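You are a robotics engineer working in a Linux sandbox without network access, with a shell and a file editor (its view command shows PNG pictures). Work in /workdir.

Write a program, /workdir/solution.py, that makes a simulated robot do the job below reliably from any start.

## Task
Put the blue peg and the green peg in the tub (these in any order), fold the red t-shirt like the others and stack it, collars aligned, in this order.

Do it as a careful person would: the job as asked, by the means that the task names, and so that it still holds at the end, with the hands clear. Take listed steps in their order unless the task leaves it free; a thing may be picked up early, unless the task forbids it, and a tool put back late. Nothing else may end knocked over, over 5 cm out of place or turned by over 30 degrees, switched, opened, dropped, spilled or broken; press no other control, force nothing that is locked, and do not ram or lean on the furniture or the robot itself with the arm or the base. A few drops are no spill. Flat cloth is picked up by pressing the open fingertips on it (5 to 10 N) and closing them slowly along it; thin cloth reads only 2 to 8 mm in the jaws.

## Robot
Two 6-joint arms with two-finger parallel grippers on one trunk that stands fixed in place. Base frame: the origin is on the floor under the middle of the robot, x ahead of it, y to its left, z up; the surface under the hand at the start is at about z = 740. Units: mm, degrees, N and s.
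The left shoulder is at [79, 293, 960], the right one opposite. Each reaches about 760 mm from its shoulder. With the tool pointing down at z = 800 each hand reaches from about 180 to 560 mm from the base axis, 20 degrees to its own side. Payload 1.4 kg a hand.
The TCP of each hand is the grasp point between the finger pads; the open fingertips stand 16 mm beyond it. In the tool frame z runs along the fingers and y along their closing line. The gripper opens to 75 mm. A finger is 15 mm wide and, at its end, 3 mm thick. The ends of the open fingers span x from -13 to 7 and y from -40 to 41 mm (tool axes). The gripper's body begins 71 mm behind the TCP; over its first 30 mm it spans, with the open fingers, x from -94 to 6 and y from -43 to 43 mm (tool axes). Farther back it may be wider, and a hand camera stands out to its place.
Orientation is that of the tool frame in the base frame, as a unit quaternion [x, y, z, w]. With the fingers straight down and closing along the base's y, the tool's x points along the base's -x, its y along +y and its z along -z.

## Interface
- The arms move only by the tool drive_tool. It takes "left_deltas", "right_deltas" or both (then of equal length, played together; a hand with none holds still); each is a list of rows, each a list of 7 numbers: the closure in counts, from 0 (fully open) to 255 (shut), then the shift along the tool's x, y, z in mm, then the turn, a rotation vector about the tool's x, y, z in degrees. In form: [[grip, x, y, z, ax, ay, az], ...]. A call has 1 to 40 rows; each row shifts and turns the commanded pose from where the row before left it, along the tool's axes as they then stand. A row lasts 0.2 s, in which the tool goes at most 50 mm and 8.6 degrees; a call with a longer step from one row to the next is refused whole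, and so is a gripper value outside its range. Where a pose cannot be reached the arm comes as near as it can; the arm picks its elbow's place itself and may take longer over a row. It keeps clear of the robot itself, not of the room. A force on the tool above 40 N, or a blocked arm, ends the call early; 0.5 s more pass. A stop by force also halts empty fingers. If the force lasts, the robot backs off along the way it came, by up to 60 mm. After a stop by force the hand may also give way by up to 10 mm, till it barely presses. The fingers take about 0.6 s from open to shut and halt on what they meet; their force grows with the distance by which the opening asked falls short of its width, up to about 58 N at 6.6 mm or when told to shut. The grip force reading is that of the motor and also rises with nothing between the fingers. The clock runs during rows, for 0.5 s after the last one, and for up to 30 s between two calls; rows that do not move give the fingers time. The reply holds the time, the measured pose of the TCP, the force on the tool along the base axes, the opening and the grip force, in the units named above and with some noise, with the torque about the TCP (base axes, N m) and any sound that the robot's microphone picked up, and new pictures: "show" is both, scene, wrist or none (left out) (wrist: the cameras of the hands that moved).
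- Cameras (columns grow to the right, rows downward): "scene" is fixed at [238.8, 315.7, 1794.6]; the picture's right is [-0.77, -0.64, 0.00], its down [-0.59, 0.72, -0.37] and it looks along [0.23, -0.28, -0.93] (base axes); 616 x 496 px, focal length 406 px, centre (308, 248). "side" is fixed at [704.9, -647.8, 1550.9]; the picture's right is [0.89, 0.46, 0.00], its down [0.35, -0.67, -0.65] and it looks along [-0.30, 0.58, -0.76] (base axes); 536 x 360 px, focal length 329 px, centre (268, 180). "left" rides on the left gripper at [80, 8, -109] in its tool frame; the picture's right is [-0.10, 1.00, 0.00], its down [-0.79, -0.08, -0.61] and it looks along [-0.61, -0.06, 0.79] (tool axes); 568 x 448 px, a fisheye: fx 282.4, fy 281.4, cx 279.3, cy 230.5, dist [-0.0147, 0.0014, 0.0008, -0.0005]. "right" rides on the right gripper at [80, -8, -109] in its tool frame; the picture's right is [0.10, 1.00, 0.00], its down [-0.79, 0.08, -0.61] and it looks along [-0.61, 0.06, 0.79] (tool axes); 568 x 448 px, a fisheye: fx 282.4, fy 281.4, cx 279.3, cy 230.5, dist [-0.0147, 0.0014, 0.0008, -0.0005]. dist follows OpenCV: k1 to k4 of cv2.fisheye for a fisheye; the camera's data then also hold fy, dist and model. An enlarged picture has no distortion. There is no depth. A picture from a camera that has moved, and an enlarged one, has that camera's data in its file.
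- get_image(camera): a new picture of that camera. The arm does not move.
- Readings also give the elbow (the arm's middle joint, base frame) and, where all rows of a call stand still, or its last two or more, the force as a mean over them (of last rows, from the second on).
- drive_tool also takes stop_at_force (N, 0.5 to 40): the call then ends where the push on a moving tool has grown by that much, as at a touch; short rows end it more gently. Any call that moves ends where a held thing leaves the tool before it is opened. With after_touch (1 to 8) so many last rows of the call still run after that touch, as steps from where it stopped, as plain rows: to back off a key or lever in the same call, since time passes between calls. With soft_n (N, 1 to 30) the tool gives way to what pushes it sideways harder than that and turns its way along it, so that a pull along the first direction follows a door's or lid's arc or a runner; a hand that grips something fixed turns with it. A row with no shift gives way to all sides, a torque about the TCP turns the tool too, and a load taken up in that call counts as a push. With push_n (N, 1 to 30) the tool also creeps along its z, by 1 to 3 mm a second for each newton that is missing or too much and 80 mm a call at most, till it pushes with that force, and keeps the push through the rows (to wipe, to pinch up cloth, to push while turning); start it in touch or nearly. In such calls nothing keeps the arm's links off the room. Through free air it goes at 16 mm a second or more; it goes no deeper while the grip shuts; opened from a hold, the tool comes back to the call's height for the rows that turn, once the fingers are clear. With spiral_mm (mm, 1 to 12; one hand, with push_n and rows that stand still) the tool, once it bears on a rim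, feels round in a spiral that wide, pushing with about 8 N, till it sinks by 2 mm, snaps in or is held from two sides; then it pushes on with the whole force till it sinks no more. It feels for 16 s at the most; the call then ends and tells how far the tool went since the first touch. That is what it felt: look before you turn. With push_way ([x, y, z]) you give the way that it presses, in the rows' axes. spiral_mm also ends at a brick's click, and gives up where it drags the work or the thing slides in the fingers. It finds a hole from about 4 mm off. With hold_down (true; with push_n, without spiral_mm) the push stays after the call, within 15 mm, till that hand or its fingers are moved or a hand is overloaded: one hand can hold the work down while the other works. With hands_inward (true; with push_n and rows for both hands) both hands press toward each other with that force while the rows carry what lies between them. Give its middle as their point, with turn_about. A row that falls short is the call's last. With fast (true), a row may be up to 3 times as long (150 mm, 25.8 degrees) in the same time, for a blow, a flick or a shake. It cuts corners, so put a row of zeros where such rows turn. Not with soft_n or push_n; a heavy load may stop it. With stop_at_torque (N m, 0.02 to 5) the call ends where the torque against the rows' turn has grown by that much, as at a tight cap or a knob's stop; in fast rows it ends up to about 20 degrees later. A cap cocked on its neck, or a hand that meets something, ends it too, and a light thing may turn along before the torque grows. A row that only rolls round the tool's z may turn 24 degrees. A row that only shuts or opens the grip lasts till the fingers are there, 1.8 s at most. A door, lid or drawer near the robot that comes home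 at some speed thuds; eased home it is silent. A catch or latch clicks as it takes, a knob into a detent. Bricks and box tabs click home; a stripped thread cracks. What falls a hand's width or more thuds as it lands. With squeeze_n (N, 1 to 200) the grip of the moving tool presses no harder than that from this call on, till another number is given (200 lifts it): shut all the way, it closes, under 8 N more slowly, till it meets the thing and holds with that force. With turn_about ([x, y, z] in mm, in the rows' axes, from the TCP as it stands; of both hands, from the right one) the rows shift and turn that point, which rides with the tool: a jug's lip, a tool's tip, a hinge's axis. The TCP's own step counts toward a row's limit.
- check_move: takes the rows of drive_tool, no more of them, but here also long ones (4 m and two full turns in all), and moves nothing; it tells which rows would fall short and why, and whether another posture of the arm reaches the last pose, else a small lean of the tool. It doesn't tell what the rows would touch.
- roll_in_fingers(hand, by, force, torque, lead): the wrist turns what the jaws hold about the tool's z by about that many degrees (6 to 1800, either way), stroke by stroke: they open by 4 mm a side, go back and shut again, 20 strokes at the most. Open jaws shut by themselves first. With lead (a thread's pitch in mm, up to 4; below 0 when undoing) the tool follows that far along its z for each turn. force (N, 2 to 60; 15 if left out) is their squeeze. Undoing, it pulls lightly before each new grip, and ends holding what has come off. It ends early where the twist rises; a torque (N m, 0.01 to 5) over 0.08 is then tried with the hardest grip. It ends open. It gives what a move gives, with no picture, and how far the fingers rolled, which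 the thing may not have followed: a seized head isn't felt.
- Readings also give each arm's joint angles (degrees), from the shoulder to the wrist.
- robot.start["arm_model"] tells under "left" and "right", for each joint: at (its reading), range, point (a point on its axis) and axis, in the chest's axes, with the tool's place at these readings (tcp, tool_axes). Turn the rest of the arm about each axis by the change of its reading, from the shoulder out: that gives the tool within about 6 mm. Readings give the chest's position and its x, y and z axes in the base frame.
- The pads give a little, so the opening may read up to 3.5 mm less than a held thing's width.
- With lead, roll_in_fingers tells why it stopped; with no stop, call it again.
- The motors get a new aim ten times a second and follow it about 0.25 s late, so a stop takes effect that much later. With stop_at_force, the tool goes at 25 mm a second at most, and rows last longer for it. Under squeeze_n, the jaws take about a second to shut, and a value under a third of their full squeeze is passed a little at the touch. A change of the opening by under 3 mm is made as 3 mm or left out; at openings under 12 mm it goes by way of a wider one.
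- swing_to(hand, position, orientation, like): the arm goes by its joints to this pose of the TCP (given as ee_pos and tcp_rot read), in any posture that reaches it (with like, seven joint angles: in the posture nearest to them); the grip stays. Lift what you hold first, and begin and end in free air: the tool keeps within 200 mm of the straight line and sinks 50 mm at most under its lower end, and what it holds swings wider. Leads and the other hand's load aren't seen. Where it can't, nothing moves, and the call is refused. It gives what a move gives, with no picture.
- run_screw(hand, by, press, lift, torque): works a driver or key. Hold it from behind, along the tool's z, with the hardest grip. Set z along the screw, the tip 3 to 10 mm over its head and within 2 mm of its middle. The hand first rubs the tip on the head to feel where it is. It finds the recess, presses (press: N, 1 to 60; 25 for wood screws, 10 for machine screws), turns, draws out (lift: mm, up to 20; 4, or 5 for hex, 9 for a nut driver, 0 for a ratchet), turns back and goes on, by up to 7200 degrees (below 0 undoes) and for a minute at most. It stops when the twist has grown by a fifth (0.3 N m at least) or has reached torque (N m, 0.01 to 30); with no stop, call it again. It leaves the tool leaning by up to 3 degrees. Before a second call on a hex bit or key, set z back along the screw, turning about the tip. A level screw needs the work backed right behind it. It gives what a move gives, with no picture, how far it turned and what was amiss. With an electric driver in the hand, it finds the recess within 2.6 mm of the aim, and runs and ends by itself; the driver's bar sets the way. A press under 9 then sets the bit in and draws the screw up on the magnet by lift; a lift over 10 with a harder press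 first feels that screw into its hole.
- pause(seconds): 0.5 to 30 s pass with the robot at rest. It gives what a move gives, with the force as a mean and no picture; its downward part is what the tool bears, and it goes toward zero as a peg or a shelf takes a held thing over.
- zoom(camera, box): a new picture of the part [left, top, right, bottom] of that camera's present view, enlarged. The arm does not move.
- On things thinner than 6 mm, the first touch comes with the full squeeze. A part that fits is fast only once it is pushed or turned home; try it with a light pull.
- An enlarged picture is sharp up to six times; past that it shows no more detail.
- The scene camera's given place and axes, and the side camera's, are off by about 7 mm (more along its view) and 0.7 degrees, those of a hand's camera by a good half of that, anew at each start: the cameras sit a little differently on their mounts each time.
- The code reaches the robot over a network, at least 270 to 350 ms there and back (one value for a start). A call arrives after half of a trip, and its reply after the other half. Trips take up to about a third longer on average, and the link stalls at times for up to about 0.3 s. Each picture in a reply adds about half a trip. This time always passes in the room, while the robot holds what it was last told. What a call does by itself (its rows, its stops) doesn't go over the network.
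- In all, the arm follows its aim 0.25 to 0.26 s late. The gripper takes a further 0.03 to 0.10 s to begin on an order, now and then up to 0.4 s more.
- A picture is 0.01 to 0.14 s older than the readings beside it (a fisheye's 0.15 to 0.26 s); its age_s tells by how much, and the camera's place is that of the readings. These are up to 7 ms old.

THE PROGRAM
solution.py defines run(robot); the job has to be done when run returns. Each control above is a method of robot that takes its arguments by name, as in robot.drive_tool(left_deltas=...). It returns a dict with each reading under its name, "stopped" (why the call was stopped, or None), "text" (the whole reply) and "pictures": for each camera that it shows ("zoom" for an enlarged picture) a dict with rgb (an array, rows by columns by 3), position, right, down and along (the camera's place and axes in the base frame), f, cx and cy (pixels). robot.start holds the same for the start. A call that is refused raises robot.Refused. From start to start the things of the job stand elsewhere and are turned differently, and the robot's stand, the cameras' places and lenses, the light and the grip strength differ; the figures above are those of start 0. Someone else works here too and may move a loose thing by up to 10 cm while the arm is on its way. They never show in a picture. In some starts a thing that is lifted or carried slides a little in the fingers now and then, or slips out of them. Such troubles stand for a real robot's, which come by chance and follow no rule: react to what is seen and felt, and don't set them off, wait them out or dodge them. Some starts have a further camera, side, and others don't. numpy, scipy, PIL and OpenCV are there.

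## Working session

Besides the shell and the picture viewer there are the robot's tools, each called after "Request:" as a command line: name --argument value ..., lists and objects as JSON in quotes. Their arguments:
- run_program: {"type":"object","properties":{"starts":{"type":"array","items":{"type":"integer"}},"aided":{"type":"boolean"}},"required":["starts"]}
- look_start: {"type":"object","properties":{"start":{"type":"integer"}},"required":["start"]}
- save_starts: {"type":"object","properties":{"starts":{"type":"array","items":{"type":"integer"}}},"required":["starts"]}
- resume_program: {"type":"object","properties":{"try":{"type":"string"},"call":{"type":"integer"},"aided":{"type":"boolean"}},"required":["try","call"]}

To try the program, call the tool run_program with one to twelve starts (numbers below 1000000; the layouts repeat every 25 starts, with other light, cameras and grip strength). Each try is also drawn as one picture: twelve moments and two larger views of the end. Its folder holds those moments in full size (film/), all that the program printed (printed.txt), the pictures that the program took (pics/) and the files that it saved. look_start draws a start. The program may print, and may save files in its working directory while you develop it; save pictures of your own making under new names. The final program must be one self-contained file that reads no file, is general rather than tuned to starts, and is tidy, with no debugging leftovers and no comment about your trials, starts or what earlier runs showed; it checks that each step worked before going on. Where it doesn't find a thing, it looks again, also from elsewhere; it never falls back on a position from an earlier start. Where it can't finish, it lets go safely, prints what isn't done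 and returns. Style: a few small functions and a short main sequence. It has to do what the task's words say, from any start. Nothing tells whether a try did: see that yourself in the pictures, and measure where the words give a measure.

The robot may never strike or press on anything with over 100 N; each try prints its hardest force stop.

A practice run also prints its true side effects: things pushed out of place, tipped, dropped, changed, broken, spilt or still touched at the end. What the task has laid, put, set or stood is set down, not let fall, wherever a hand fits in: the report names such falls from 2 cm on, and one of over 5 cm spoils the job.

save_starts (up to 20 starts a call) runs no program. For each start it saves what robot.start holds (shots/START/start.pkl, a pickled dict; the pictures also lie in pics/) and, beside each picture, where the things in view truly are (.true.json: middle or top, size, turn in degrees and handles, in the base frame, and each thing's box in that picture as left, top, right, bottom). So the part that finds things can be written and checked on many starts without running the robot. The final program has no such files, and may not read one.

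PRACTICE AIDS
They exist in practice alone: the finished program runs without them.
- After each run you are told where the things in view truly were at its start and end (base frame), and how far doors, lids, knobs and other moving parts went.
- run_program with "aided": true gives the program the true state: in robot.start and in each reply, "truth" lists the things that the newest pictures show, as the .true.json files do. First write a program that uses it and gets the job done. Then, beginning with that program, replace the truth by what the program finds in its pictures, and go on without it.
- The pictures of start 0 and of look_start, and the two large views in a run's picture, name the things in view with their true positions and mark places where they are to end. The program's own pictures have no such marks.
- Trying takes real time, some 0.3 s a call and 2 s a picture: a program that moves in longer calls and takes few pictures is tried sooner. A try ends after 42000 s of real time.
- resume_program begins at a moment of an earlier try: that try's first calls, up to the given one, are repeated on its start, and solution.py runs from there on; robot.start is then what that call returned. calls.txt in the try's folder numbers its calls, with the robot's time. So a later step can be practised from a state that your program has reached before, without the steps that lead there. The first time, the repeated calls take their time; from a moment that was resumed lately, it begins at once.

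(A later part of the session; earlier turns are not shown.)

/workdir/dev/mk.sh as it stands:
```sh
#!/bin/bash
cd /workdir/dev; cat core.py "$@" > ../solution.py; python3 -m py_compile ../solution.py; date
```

```bash
cd /workdir/fin && ls -la && cat mk.sh && wc -l final.py ../solution.py && diff final.py ../solution.py | head -50
```

```text
total 304
drwxr-xr-x 4 agent agent  4096 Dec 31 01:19 .
drwxr-xr-x 9 agent agent  4096 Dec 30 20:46 ..
drwxr-xr-x 2 agent agent  4096 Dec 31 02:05 __pycache__
-rw-r--r-- 1 agent agent 26499 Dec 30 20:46 a_core.py
-rw-r--r-- 1 agent agent  9557 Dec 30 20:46 b_pegs.py
-rw-r--r-- 1 agent agent  1819 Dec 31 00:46 b_probe.py
-rw-r--r-- 1 agent agent   775 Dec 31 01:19 b_stack.py
-rw-r--r-- 1 agent agent 14973 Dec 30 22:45 c_fold.py
-rw-r--r-- 1 agent agent  3258 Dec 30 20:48 cmp.py
-rw-r--r-- 1 agent agent 14281 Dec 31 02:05 d_stack.py
-rw-r--r-- 1 agent agent 66853 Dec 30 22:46 exp.py
-rw-r--r-- 1 agent agent  2191 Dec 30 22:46 exp_tail.py
-rw-r--r-- 1 agent agent 65310 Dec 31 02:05 final.py
-rw-r--r-- 1 agent agent  1009 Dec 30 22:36 finals.py
-rw-r--r-- 1 agent agent  1215 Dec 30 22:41 flips.py
-rw-r--r-- 1 agent agent  2860 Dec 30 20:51 full.py
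-rw-r--r-- 1 agent agent  2858 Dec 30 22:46 full_exp.py
-rw-r--r-- 1 agent agent   975 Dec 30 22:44 halves.py
-rw-r--r-- 1 agent agent  2916 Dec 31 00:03 harness.py
-rw-r--r-- 1 agent agent  1499 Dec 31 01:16 lay.py
-rw-r--r-- 1 agent agent  1718 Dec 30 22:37 measure.py
-rwxr-xr-x 1 agent agent   235 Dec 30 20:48 mk.sh
-rw-r--r-- 1 agent agent   974 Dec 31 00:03 mkres.py
-rw-r--r-- 1 agent agent   809 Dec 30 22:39 pats.py
-rw-r--r-- 1 agent agent   606 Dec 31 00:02 seq.py
-rw-r--r-- 1 agent agent  2123 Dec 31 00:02 stages.py
-rw-r--r-- 1 agent agent  1382 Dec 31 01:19 stk.py
-rw-r--r-- 1 agent agent  1024 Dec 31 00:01 tops.py
-rw-r--r-- 1 agent agent   839 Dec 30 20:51 undefined.py
drwxr-xr-x 2 agent agent  4096 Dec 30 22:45 v1
-rw-r--r-- 1 agent agent   499 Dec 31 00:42 wsheet.py
#!/bin/bash
cd /workdir/fin; cat a_core.py b_pegs.py c_fold.py d_stack.py > final.py; python3 -m py_compile final.py; wc -l final.py; awk 'length>120{print FILENAME": "FNR": "length}' final.py; python3 -m pyflakes final.py 2>&1 | head
  1350 final.py
  1344 ../solution.py
  2694 total
1163,1164c1163
<         self.packet, self.half = packet.frame, packet.width / 2
<         self.depth = dict.fromkeys(rig.arms, HOLD_DEPTH)
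---
>         self.packet, self.v = packet.frame, packet.width / 2 - HOLD_DEPTH
1173c1172
<         place = frame.world(self.u, (self.half - self.depth[arm] + out) * arm.side)
---
>         place = frame.world(self.u, (self.v + out) * arm.side)
1200,1205c1199,1201
<         """Choose the grips and the frames release and goal, as the far hand's reach allows. Gives its splay.
< 
<         What its reach falls short is made up by a small offset, then by a shallower grip, then by the draw.
<         """
<         choices = product(range(HOLD_U, 110, 5), range(0, 30, 5), range(0, 120, 6), range(-40, 50, 5))
<         for self.u, ahead, short, splay in sorted(choices, key=lambda choice: np.sum(
---
>         """Choose the grip's place and the frames release and goal, as the far hand's reach allows. Gives its splay."""
>         choices = product(range(HOLD_U, 110, 5), range(0, 30, 5), range(0, 110, 8), range(-40, 50, 5))
>         for self.u, ahead, aside, splay in sorted(choices, key=lambda choice: np.sum(
1207,1210c1203,1204
<             offset, shallower, draw = np.clip([short, short - 10, short - 18], 0, [10, 8, short])
<             self.depth[self.far] = HOLD_DEPTH - shallower
<             self.goal = crease.moved(ahead, offset * self.far.side)
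<             self.release = self.goal.moved(draw * (115 - self.u) / 70, draw * self.far.side)
---
>             self.goal = crease.moved(ahead, 0)
>             self.release = self.goal.moved(aside * (115 - self.u) / 70, aside * self.far.side)
```

```bash
cd /workdir/fin && cat a_core.py
```

```text
"""Put the blue and the green peg in the tub, then fold the red t-shirt and stack it on the pile.

Places are fingertip places in the base frame (mm), angles are degrees, and forces are newtons.
"""
from contextlib import suppress
from itertools import product

import cv2
import numpy as np
from scipy.ndimage import map_coordinates
from scipy.optimize import least_squares
from scipy.spatial import cKDTree
from scipy.spatial.transform import Rotation

TABLE = 740.0
CLOTH = TABLE + 4.0
MIDDLE = np.array([440.0, 0.0])
UP = np.array([0.0, 0.0, 1.0])
SIDE = {"left": 1, "right": -1}
OPEN, SHUT = 75.0, 0.0


class Trouble(Exception):
    """A step did not work."""


# ---------------------------------------------------------------- geometry

def spin(vector):
    return Rotation.from_rotvec(vector).as_matrix()


def unit(vector):
    return vector / np.linalg.norm(vector)


def turn_between(a, b):
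    return Rotation.from_matrix(a.T @ b).as_rotvec()


def degrees_between(a, b):
    return np.degrees(np.linalg.norm(turn_between(a, b)))


def along(degrees):
    return np.array([np.cos(np.radians(degrees)), np.sin(np.radians(degrees))])


def bearing(vector):
    return np.degrees(np.arctan2(vector[1], vector[0]))


def wrap(degrees, period=360):
    return (degrees + period / 2) % period - period / 2


def at(xy, z):
    return np.array([xy[0], xy[1], z], float)


def attitude(yaw, pitch=0.0, roll=0.0):
    """Tool axes with the fingers down, leaning by pitch toward yaw and by roll to the left of it."""
    lean = Rotation.from_euler("ZXY", [yaw, roll, -pitch], degrees=True)
    return lean.as_matrix() @ np.diag([-1.0, 1.0, -1.0])


def leaning(yaw, toward, degrees):
    """Tool axes with the fingers down at this yaw, then leant over to point toward a bearing."""
    return spin(at(along(toward - 90), 0) * np.radians(degrees)) @ attitude(yaw)


class Frame:
    """Plane coordinates: u along the heading, v to the left of it."""

    def __init__(self, origin, yaw):
        self.origin, self.yaw = np.array(origin, float), yaw
        self.axes = np.array([along(yaw), along(yaw + 90)])

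    def local(self, points):
        return (points - self.origin) @ self.axes.T

    def world(self, u, v):
        return self.origin + np.array([u, v]) @ self.axes

    def moved(self, u, v):
        return Frame(self.world(u, v), self.yaw)

    def toward(self, other, share):
        return Frame(self.origin + (other.origin - self.origin) * share, self.yaw + (other.yaw - self.yaw) * share)

    def headed_near(self, yaw):
        return Frame(self.origin, yaw + wrap(self.yaw - yaw, 180))

    def agrees_with(self, other):
        return np.linalg.norm(self.origin - other.origin) < 15 and abs(wrap(self.yaw - other.yaw, 180)) < 15


def area(outline):
    return cv2.contourArea(outline.astype(np.float32)) if len(outline) else 0.0


def centroid(outline):
    moments = cv2.moments(outline.astype(np.float32))
    return np.array([moments["m10"], moments["m01"]]) / moments["m00"]


def boxed(outline, yaw):
    """Middle frame and size of the rectangle with this heading round an outline."""
    frame = Frame([0, 0], yaw)
    local = frame.local(outline)
    return frame.moved(*(local.min(0) + local.max(0)) / 2), np.ptp(local, axis=0)


def squared(outline, yaw):
    """Middle frame and size of a roughly rectangular outline, headed near yaw."""
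    hull = cv2.approxPolyDP(cv2.convexHull(outline.astype(np.float32)), 2, True)[:, 0]
    edges = (np.roll(hull, 1, 0) - hull) @ [1, 1j]
    turn = np.degrees(np.angle(np.sum(np.abs(edges) ** 2 * np.exp(4j * np.angle(edges))))) / 4
    return boxed(outline, yaw + wrap(turn - yaw, 90))


def mirror_axis(outline):
    """Frame at the centroid of an outline, along its best axis of symmetry."""
    centre, tree = centroid(outline), cKDTree(outline)

    def misfit(yaw):
        frame = Frame(centre, yaw)
        return tree.query(centre + frame.local(outline[::4]) * [1, -1] @ frame.axes)[0].mean()

    rough = min(range(-90, 90, 3), key=misfit)
    return Frame(centre, min(np.arange(rough - 3, rough + 3, 0.2), key=misfit))


def follow(frame, marks, outline):
    """Move a frame so that the marks (in its coordinates) lie on the outline again."""
    tree = cKDTree(outline)

    def misses(x):
        moved = Frame(frame.origin + x[:2], frame.yaw + x[2] / 4)
        return np.r_[tree.query(moved.origin + marks @ moved.axes, k=2)[0].mean(1), 0.05 * x]

    x = np.zeros(3)
    for scale in (10.0, 2.0):
        x = least_squares(misses, x + 1e-3, loss="cauchy", f_scale=scale, x_scale=5).x
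    return Frame(frame.origin + x[:2], frame.yaw + x[2] / 4)


# ---------------------------------------------------------------- arms

JOINTS = [0, 1, 3, 4, 5, 6]
FRICTION_LAG = np.radians([0.2, 0.3, 0.95, 1.4, 0.85, 1.0])
LAG_PER_REACH = np.radians([0.0, 2.6, 0.0, 0.0, 0.0, 0.0]) / 1000  # rad / mm
STEADY_SAG = np.radians([0.0, 0.25, 0.1, 0.0, 0.0, 0.0])
STIFFNESS = np.array([80.0, 80.0, 80.0, 10.0, 10.0, 10.0]) * 1000  # N mm / rad
FINGERTIP = np.array([0.0, 0.0, 16.0])


class Arm:
    """Kinematics of one arm, with what is known of its errors and of its present command."""

    def __init__(self, name, start):
        model, chest = start["arm_model"][name], np.array(start["chest position"])
        self.name, self.side = name, SIDE[name]
        self.zero = np.radians(model["at"])[JOINTS]
        self.limits = np.radians(model["range"])[JOINTS]
        self.limits[2, 0] = np.radians(18)
        self.points = np.array(model["point"])[JOINTS] + chest
        self.axes = np.array([unit(axis) for axis in np.array(model["axis"])[JOINTS]])
        self.tcp = np.array(model["tcp"]) + chest
        self.frame = Rotation.from_matrix(np.array(model["tool_axes"]).T).as_matrix()
        self.base = self.points[0, :2]
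        self.joint_error, self.camera_error = np.zeros(6), np.zeros(3)
        self.read(start)
        self.restart(self.reading, OPEN)

    def read(self, reply):
        self.q = np.radians(reply[self.name + "_joint angles"])[JOINTS]
        self.width = reply[self.name + "_grip_width"]
        self.reading = (np.array(reply[self.name + "_ee_pos"]),
                        Rotation.from_quat(reply[self.name + "_tcp_rot"]).as_matrix())

    def restart(self, command, gap):
        """Go on from where the arm stands, under the given commanded TCP pose."""
        self.command, self.lead = command, np.zeros(6)
        tip, frame = self.pose()
        self.goal = dict(tip=tip, frame=frame, gap=gap, press=0.0)

    def chain(self, q):
        """TCP, tool axes, joint places and joint axes at these joint angles."""
        turns = spin(self.axes * (q - self.zero)[:, None])
        frame, shift, points, axes = np.eye(3), np.zeros(3), [], []
        for point, axis, turn in zip(self.points, self.axes, turns):
            points.append(frame @ point + shift)
            axes.append(frame @ axis)
            shift = shift + frame @ (point - turn @ point)
            frame = frame @ turn
        return frame @ self.tcp + shift, frame @ self.frame, np.array(points), np.array(axes)

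    def forward(self, q):
        """True fingertip place, tool axes and Jacobian at these joint readings."""
        tcp, frame, points, axes = self.chain(q + self.joint_error)
        tip = tcp + frame @ FINGERTIP
        return tip, frame, np.vstack([np.cross(axes, tip - points).T, axes.T])

    def inverse(self, tip, frame, q=None):
        """Joint readings that bring the fingertips nearest to the pose, and the miss in mm."""
        q = self.zero if q is None else q
        weight = np.array([1, 1, 1, 200, 200, 200])
        for _ in range(40):
            here, axes, jacobian = self.forward(q)
            miss = np.r_[tip - here, axes @ turn_between(axes, frame)] * weight
            if np.abs(miss).max() < 0.1:
                break
            jacobian = jacobian * weight[:, None]
            step = np.linalg.solve(jacobian.T @ jacobian + 100 * np.eye(6), jacobian.T @ miss)
            q = np.clip(q + step * min(1, 0.4 / np.abs(step).max()), *self.limits.T)
        return q, np.linalg.norm(miss)

    def pose(self):
        return self.forward(self.q)[:2]

    def reading_at(self, tip, frame):
        return self.chain(self.inverse(tip, frame)[0])[:2]

    def shortfall(self):
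        """How far the fingertips stand from their goal, as far as friction explains it."""
        return np.clip(self.goal["tip"] - self.pose()[0], -10, 10)

    def reaches(self, tip, frame, elbow=32):
        q, miss = self.inverse(tip, frame)
        room = np.minimum(q - self.limits[:, 0], self.limits[:, 1] - q)
        return miss < 1 and q[2] > np.radians(elbow) and room.min() > np.radians(3)

    def least_lean(self, tips, yaw, toward=None, least=0):
        """Tool axes with this yaw, leaning as little as brings all these places into easy reach."""
        for degrees in range(least, 56, 2):
            frame = leaning(yaw, yaw if toward is None else toward, degrees)
            if all(self.reaches(tip, frame) for tip in tips):
                return frame
        raise Trouble(f"the {self.name} hand cannot reach {tips[0].round()}")

    def way_up(self):
        """A place well above the table that the hand reaches with its present tool axes."""
        tip, frame = self.goal["tip"], self.goal["frame"]
        for height, pull in product((max(tip[2], 885), 850, 820), range(0, 200, 20)):
            place = at(tip[:2] + pull * unit(self.base - tip[:2]), height)
            if self.reaches(place, frame, elbow=26):
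                return place
        return tip

    def commands(self, goals):
        """TCP poses to command so that the soft, sticky joints follow these goals."""
        q, poses = self.q, []
        for goal in goals:
            target, miss = self.inverse(goal["tip"], goal["frame"], q)
            if miss > 16:
                raise Trouble(f"the {self.name} hand cannot reach {goal['tip'].round()}")
            travel, q = target - q, target
            self.lead = self.lead + np.minimum(1, (travel / np.radians(0.4)) ** 2) * (np.sign(travel) - self.lead)
            lag = FRICTION_LAG + LAG_PER_REACH * np.linalg.norm(self.chain(q)[2][4, :2] - self.base)
            push = -goal["press"] * self.forward(q)[2][2] / STIFFNESS
            poses.append(self.chain(np.clip(q + self.lead * lag - STEADY_SAG + push, *self.limits.T))[:2])
        return poses

    def rows_to(self, pose, gap, count):
        """So many rows of drive_tool that lead the command to a TCP pose."""
        (place, frame), self.command = self.command, pose
        shift, turn = (pose[0] - place) / count, turn_between(frame, pose[1]) / count
        grip = int(round(255 * (1 - gap / OPEN)))
        return [[grip, *(shift @ frame @ spin(turn * k)).tolist(), *np.degrees(turn).tolist()] for k in range(count)]


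def blend(a, b, share):
    goal = {key: a[key] + (b[key] - a[key]) * share for key in ("tip", "gap", "press")}
    return dict(goal, frame=a["frame"] @ spin(turn_between(a["frame"], b["frame"]) * share))


def raised(stage, height):
    return {arm: dict(key, tip=key["tip"] + height * UP) for arm, key in stage.items()}


class Rig:
    """The robot, driven by fingertip goals in the calibrated frame.

    A key changes some of a hand's goal (tip, frame, gap, press), in so many rows or at so long a step.
    A stage holds one key for every arm that takes part.
    """

    def __init__(self, robot):
        self.robot = robot
        self.left, self.right = self.arms = [Arm(name, robot.start) for name in SIDE]
        self.scene, self.scene_error = robot.start["pictures"]["scene"], np.zeros(6)
        self.parked = set()

    def take(self, reply):
        for arm in self.arms:
            arm.read(reply)
        return reply

    def move(self, arm, *keys, **options):
        return self.together(*[{arm: key} for key in keys], **options)

    def together(self, *stages, step=35.0, **options):
        """Lead the arms through these stages, in step."""
        goals = {arm: [arm.goal] for arm in stages[0]}
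        for stage in stages:
            legs = {arm: (goals[arm][-1], {**goals[arm][-1], **key}) for arm, key in stage.items()}
            count = int(np.ceil(max(max(end.get("rows", 1), degrees_between(start["frame"], end["frame"]) / 6.5,
                                        np.linalg.norm(end["tip"] - start["tip"]) / end.get("step", step))
                                    for start, end in legs.values())))
            for arm, (start, end) in legs.items():
                goals[arm] += [blend(start, end, (i + 1) / count) for i in range(count)]
        rows = {arm: [] for arm in goals}
        for i, poses in enumerate(zip(*[arm.commands(goals[arm][1:]) for arm in goals]), 1):
            count = int(np.ceil(max(max(np.linalg.norm(place - arm.command[0]) / 49,
                                        degrees_between(arm.command[1], frame) / 8.5, 1)
                                    for arm, (place, frame) in zip(goals, poses))))
            for arm, pose in zip(goals, poses):
                arm.goal = goals[arm][i]
                rows[arm] += arm.rows_to(pose, arm.goal["gap"], count)
        return self.play(rows, options)

    def play(self, rows, options):
        """Drive the rows, and make sure that they were played to their end."""
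        self.parked -= set(rows)
        total = max(map(len, rows.values()))
        for first in range(0, total, 40):
            deltas = {arm.name + "_deltas": rows[arm][first:first + 40] for arm in rows}
            reply = self.take(self.robot.drive_tool(**deltas, **(options if first + 40 >= total else {})))
            if reply["stopped"] or "out of reach" in reply["text"]:
                for arm in rows:
                    arm.restart(arm.reading, arm.goal["gap"])
                    if not reply["stopped"]:
                        with suppress(Trouble):
                            self.swing(arm, *arm.pose())
                raise Trouble(reply["stopped"] or "a hand fell short of its way")
        return reply

    def swing(self, arm, tip, frame):
        tcp, axes = arm.reading_at(tip, frame)
        for _ in range(3):
            with suppress(self.robot.Refused):
                self.take(self.robot.swing_to(hand=arm.name, position=tcp.tolist(),
                                              orientation=Rotation.from_matrix(axes).as_quat().tolist()))
                arm.restart((tcp, axes), arm.goal["gap"])
                self.parked.discard(arm)
                return
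            self.robot.pause(seconds=1)
        raise Trouble(f"the {arm.name} arm finds no way to {tip.round()}")

    def park(self, *arms):
        """Swing the arms out to the sides, clear of the scene camera's view of the table."""
        for arm in arms or self.arms:
            if arm not in self.parked:
                self.swing(arm, at(arm.base + 300 * along(80 * arm.side), 960), attitude(80 * arm.side))
                self.parked.add(arm)

    def approach(self, arm, xy):
        """Bring a parked arm over the table, short of a place."""
        if arm in self.parked:
            heading = bearing(xy - arm.base)
            reach = np.clip(np.linalg.norm(xy - arm.base), 300, 380)
            self.swing(arm, at(arm.base + reach * along(heading), 900), attitude(heading))

    def retreat(self, *arms):
        """Draw the hands up and back, and park them."""
        self.together({arm: dict(tip=arm.way_up()) for arm in arms}, step=45)
        self.park(*arms)

    def touch_down(self, stage):
        """Lower the hands from above till they press lightly. Gives how much higher each met the floor."""
        self.together(raised(stage, 22), {arm: dict(key, step=8) for arm, key in stage.items()},
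                      dict.fromkeys(stage, dict(press=5.0, rows=2)))
        return {arm: -arm.shortfall()[2] for arm in stage}

    def look(self, centre, radius):
        """An enlarged scene picture of the table round this place."""
        pixels = project(self.scene, np.array([at(centre + radius * along(a), TABLE) for a in range(0, 360, 30)]))
        size = np.array(self.scene["rgb"].shape[1::-1])
        box = np.r_[np.clip(pixels.min(0), 0, size - 20), np.clip(pixels.max(0), 20, size)]
        picture = self.robot.zoom(camera="scene", box=[int(b) for b in box])["pictures"]["zoom"]
        return shifted(picture, self.scene_error[:3], spin(self.scene_error[3:]))

    def peek(self, arm, *keys):
        """Move a hand, and give its camera's picture with the camera's calibrated place."""
        picture = self.move(arm, *keys, dict(rows=2), show="wrist")["pictures"][arm.name]
        return mounted(picture, arm, arm.reading, arm.q)

    def views(self, centre, radius):
        """Pictures of the table: from above first, then more widely, then from the hands."""
        self.park()
        yield self.look(centre, radius)
        yield self.look(MIDDLE, 700)
        for arm in self.arms:
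            for heading in np.array([30, -10, -50]) * arm.side:
                self.swing(arm, at(arm.base + 330 * along(heading), 960), attitude(heading, 15))
                yield self.peek(arm)
            self.park(arm)

    def find(self, finder, name, centre=MIDDLE, radius=600):
        for picture in self.views(centre, radius):
            if (found := finder(picture)) is not None:
                self.park()
                return found
        raise Trouble(f"{name} is nowhere to be seen")


def let_go_safely(rig, trouble):
    """Set down whatever the hands still hold, open them and park the arms."""
    print("trouble:", trouble)
    anyway = suppress(Trouble, rig.robot.Refused)
    busy = [arm for arm in rig.arms if arm not in rig.parked]
    if holding := [arm for arm in busy if arm.goal["gap"] == SHUT and arm.width > 1.2]:
        with anyway:
            rig.together({arm: dict(tip=at(arm.goal["tip"], TABLE + 10), press=0.0) for arm in holding},
                         step=10, stop_at_force=14)
    for arm in busy:
        with anyway:
            rig.move(arm, dict(gap=34.0, press=0.0, rows=3), dict(rows=2), squeeze_n=200)
        for height in range(int(arm.goal["tip"][2]) + 20, int(TABLE) + 100, 20):
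            with anyway:
                rig.move(arm, dict(tip=at(arm.goal["tip"], height)))
        with anyway:
            rig.move(arm, dict(tip=arm.way_up()))
        with anyway:
            rig.park(arm)


# ---------------------------------------------------------------- pictures

def shifted(picture, shift, turn):
    axes = {key: turn @ np.array(picture[key]) for key in ("right", "down", "along")}
    return {**picture, **axes, "position": picture["position"] + shift}


def mounted(picture, arm, reading, q):
    """A hand camera's picture with the camera's place corrected for the arm's errors."""
    tip, frame, _ = arm.forward(q)
    turn = frame @ reading[1].T
    place = tip + frame @ (arm.camera_error - FINGERTIP) + turn @ (picture["position"] - reading[0])
    return shifted(picture, place - picture["position"], turn)


def project(picture, points):
    offset = points - picture["position"]
    x, y, z = (offset @ picture[key] for key in ("right", "down", "along"))
    if picture.get("model") == "fisheye":
        radius = np.hypot(x, y) + 1e-9
        angle = np.arctan2(radius, z)
        z = radius / (angle * np.polyval([*picture["dist"][::-1], 1], angle ** 2))
    return np.stack([picture["cx"] + picture["f"] * x / z,
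                     picture["cy"] + picture.get("fy", picture["f"]) * y / z], -1)


def rays(picture, pixels):
    x = (pixels[:, 0] - picture["cx"]) / picture["f"]
    y = (pixels[:, 1] - picture["cy"]) / picture.get("fy", picture["f"])
    z = np.ones_like(x)
    if picture.get("model") == "fisheye":
        angle = radius = np.hypot(x, y) + 1e-9
        for _ in range(4):
            angle = radius / np.polyval([*picture["dist"][::-1], 1], angle ** 2)
        z = radius / np.tan(angle)
    directions = np.c_[x, y, z] @ np.array([picture["right"], picture["down"], picture["along"]])
    return directions / np.linalg.norm(directions, axis=1, keepdims=True)


def on_plane(picture, pixels, height):
    directions = rays(picture, pixels)
    drop = np.minimum(directions[:, 2:], -1e-3)
    return (picture["position"] + directions * (height - picture["position"][2]) / drop)[:, :2]


def top_view(picture, centre, radius, height, pitch):
    """Colours and places on a level square round a place, rows along x and columns along y."""
    steps = np.arange(-radius, radius + pitch / 2, pitch)
    x, y = np.meshgrid(centre[0] + steps, centre[1] + steps, indexing="ij")
    pixels = project(picture, np.dstack([x, y, np.full_like(x, height)])).astype(np.float32)
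    return cv2.remap(np.ascontiguousarray(picture["rgb"]), pixels, None, cv2.INTER_LINEAR), np.dstack([x, y])


def channels(rgb):
    return cv2.split(cv2.GaussianBlur(rgb.astype(np.float32), (0, 0), 0.8) + 4)


def redness(rgb):
    r, g, b = channels(rgb)
    return (r - np.maximum(g, 0.8 * b)) / (r + g) - np.maximum(0, (g - b) / (r + g))


def yellowness(rgb):
    r, g, b = channels(rgb)
    return (np.minimum(r, 1.3 * g) - b) / (r + b)


def tint(rgb, colour):
    """How blue or green each pixel is."""
    r, g, b = channels(rgb)
    own, other = (b, g) if colour == "blue" else (g, b)
    return (own - np.maximum(r, other)) / own


def largest_contour(mask):
    found = cv2.findContours(mask.astype(np.uint8), cv2.RETR_EXTERNAL, cv2.CHAIN_APPROX_NONE)[0]
    return max(found, key=cv2.contourArea)[:, 0] if found else np.zeros((0, 2), int)


def red_contour(picture):
    red, light = redness(picture["rgb"]) > 0.24, channels(picture["rgb"])[0]
    return largest_contour(red & (light > 0.25 * np.percentile(light[red], 90)) if red.any() else red)


def red_outline(picture, height):
    """The red t-shirt's outline at this height, or None."""
    outline = on_plane(picture, red_contour(picture), height)
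    return outline if area(outline) > 10000 else None


def find_red(rig, centre, radius, height):
    return rig.find(lambda picture: red_outline(picture, height), "the red t-shirt", centre, radius)


def edge_pixels(picture):
    """Points of the shirt's outline where it borders on bare table."""
    pixels = red_contour(picture)
    cols, rows = pixels.T
    down, right = np.gradient(cv2.GaussianBlur(redness(picture["rgb"]), (0, 0), 1.5))
    outward = -np.c_[right[rows, cols], down[rows, cols]]
    outward /= np.linalg.norm(outward, axis=1, keepdims=True) + 1e-9
    size = np.array(picture["rgb"].shape[1::-1])
    beyond = np.clip(pixels + 5 * outward, 0, size - 1).astype(int)
    r, g, b = cv2.GaussianBlur(picture["rgb"], (0, 0), 1)[beyond[:, 1], beyond[:, 0]].astype(float).T
    clear = (r > 55) & (r > 1.03 * b) & (r < 1.5 * g) & (pixels.min(1) > 5) & ((size - pixels).min(1) > 6)
    return (pixels + 0.5 * outward)[clear]


def shirt_frame(outline):
    """Frame of a flat shirt: the origin at its collar, u toward its hem."""
    frame = mirror_axis(outline)
    u, v = frame.local(outline).T
    if u[np.abs(v).argmax()] > 0:
        frame, u = Frame(frame.origin, wrap(frame.yaw + 180)), -u
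    return frame.moved(u.min(), 0)


# ---------------------------------------------------------------- calibration

SCENE_SPREAD = np.r_[5, 5, 8, np.radians([0.5, 0.5, 0.5])]
ARM_SPREAD = np.r_[np.radians([0.5, 0.3, 0.4, 2, 2, 2]), 3.5, 3.5, 3.5]
VIEWPOINTS = ((200, 230, 850, 0), (350, 130, 810, 0), (230, 30, 810, -20),  # u, v over the shirt, z, yaw
              (130, -140, 810, -55), (70, 70, 830, -80), (120, 170, 880, -40))


def edge_views(rig, arm, shirt):
    """What one hand sees of the shirt's edge from several poses."""
    rig.swing(arm, at(arm.base + [320, 0], 920), attitude(0))
    for u, v, z, yaw in VIEWPOINTS:
        tip = at(shirt.world(u, v * arm.side), z)
        with suppress(Trouble):
            frame = arm.least_lean([tip], yaw * arm.side, least=6)
            picture = rig.move(arm, dict(tip=tip, frame=frame), dict(rows=2), show="wrist")["pictures"][arm.name]
            pixels = edge_pixels(picture)[::5]
            steepness = -rays(picture, pixels)[:, 2]
            pixels, steepness = pixels[steepness > 0.2], steepness[steepness > 0.2]
            blur = (picture["position"][2] - TABLE) / steepness ** 2 / picture["f"]
            yield arm, arm.reading, arm.q, picture, pixels, 1 / (1 + blur)
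    rig.park(arm)


def fit_errors(rig, overview, views, margin=150):
    """Fit camera and joint errors so that all pictures agree on the shirt's outline. Gives the misfit."""
    mask = np.zeros(np.add(overview["rgb"].shape[:2], 2 * margin), np.uint8)
    cv2.fillPoly(mask, [red_contour(overview).astype(np.int32) + margin], 1)
    distance = cv2.distanceTransform(1 - mask, cv2.DIST_L2, 5) - cv2.distanceTransform(mask, cv2.DIST_L2, 5)
    distance = cv2.GaussianBlur(distance - 0.5 * np.sign(distance), (0, 0), 1)
    distance *= (overview["position"][2] - TABLE) / overview["f"]

    def residuals(x, scale):
        rig.scene_error = x[:6] * SCENE_SPREAD
        for arm, errors in zip(rig.arms, x[6:].reshape(2, 9) * ARM_SPREAD):
            arm.joint_error, arm.camera_error = errors[:6], errors[6:]
        scene, misses = shifted(overview, rig.scene_error[:3], spin(rig.scene_error[3:])), []
        for arm, reading, q, picture, pixels, weights in views:
            points = on_plane(mounted(picture, arm, reading, q), pixels, CLOTH)
            seen = project(scene, np.c_[points, np.full(len(points), CLOTH)]) + margin
            misses.append(weights * map_coordinates(distance, seen.T[::-1], order=1, mode="nearest"))
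        misses = np.concatenate(misses)
        return np.r_[np.sign(misses) * scale * np.sqrt(np.log1p((misses / scale) ** 2)) / 3, x]

    x = np.zeros(24)
    for scale in (6.0, 1.5):
        x = least_squares(residuals, x, args=(scale,), max_nfev=12).x
    return 3 * np.median(np.abs(residuals(x, 1e3)[:-len(x)]))


def calibrate(rig):
    """Learn where the cameras and fingertips truly are, with the flat shirt as the pattern."""
    for _ in range(3):
        rig.scene_error = np.zeros(6)
        outline = find_red(rig, MIDDLE, 400, CLOTH)
        overview, shirt = rig.look(centroid(outline), 380), shirt_frame(outline)
        if fit_errors(rig, overview, [view for arm in rig.arms for view in edge_views(rig, arm, shirt)]) < 2.5:
            return
    raise Trouble("the cameras do not agree on where the red t-shirt lies")
```

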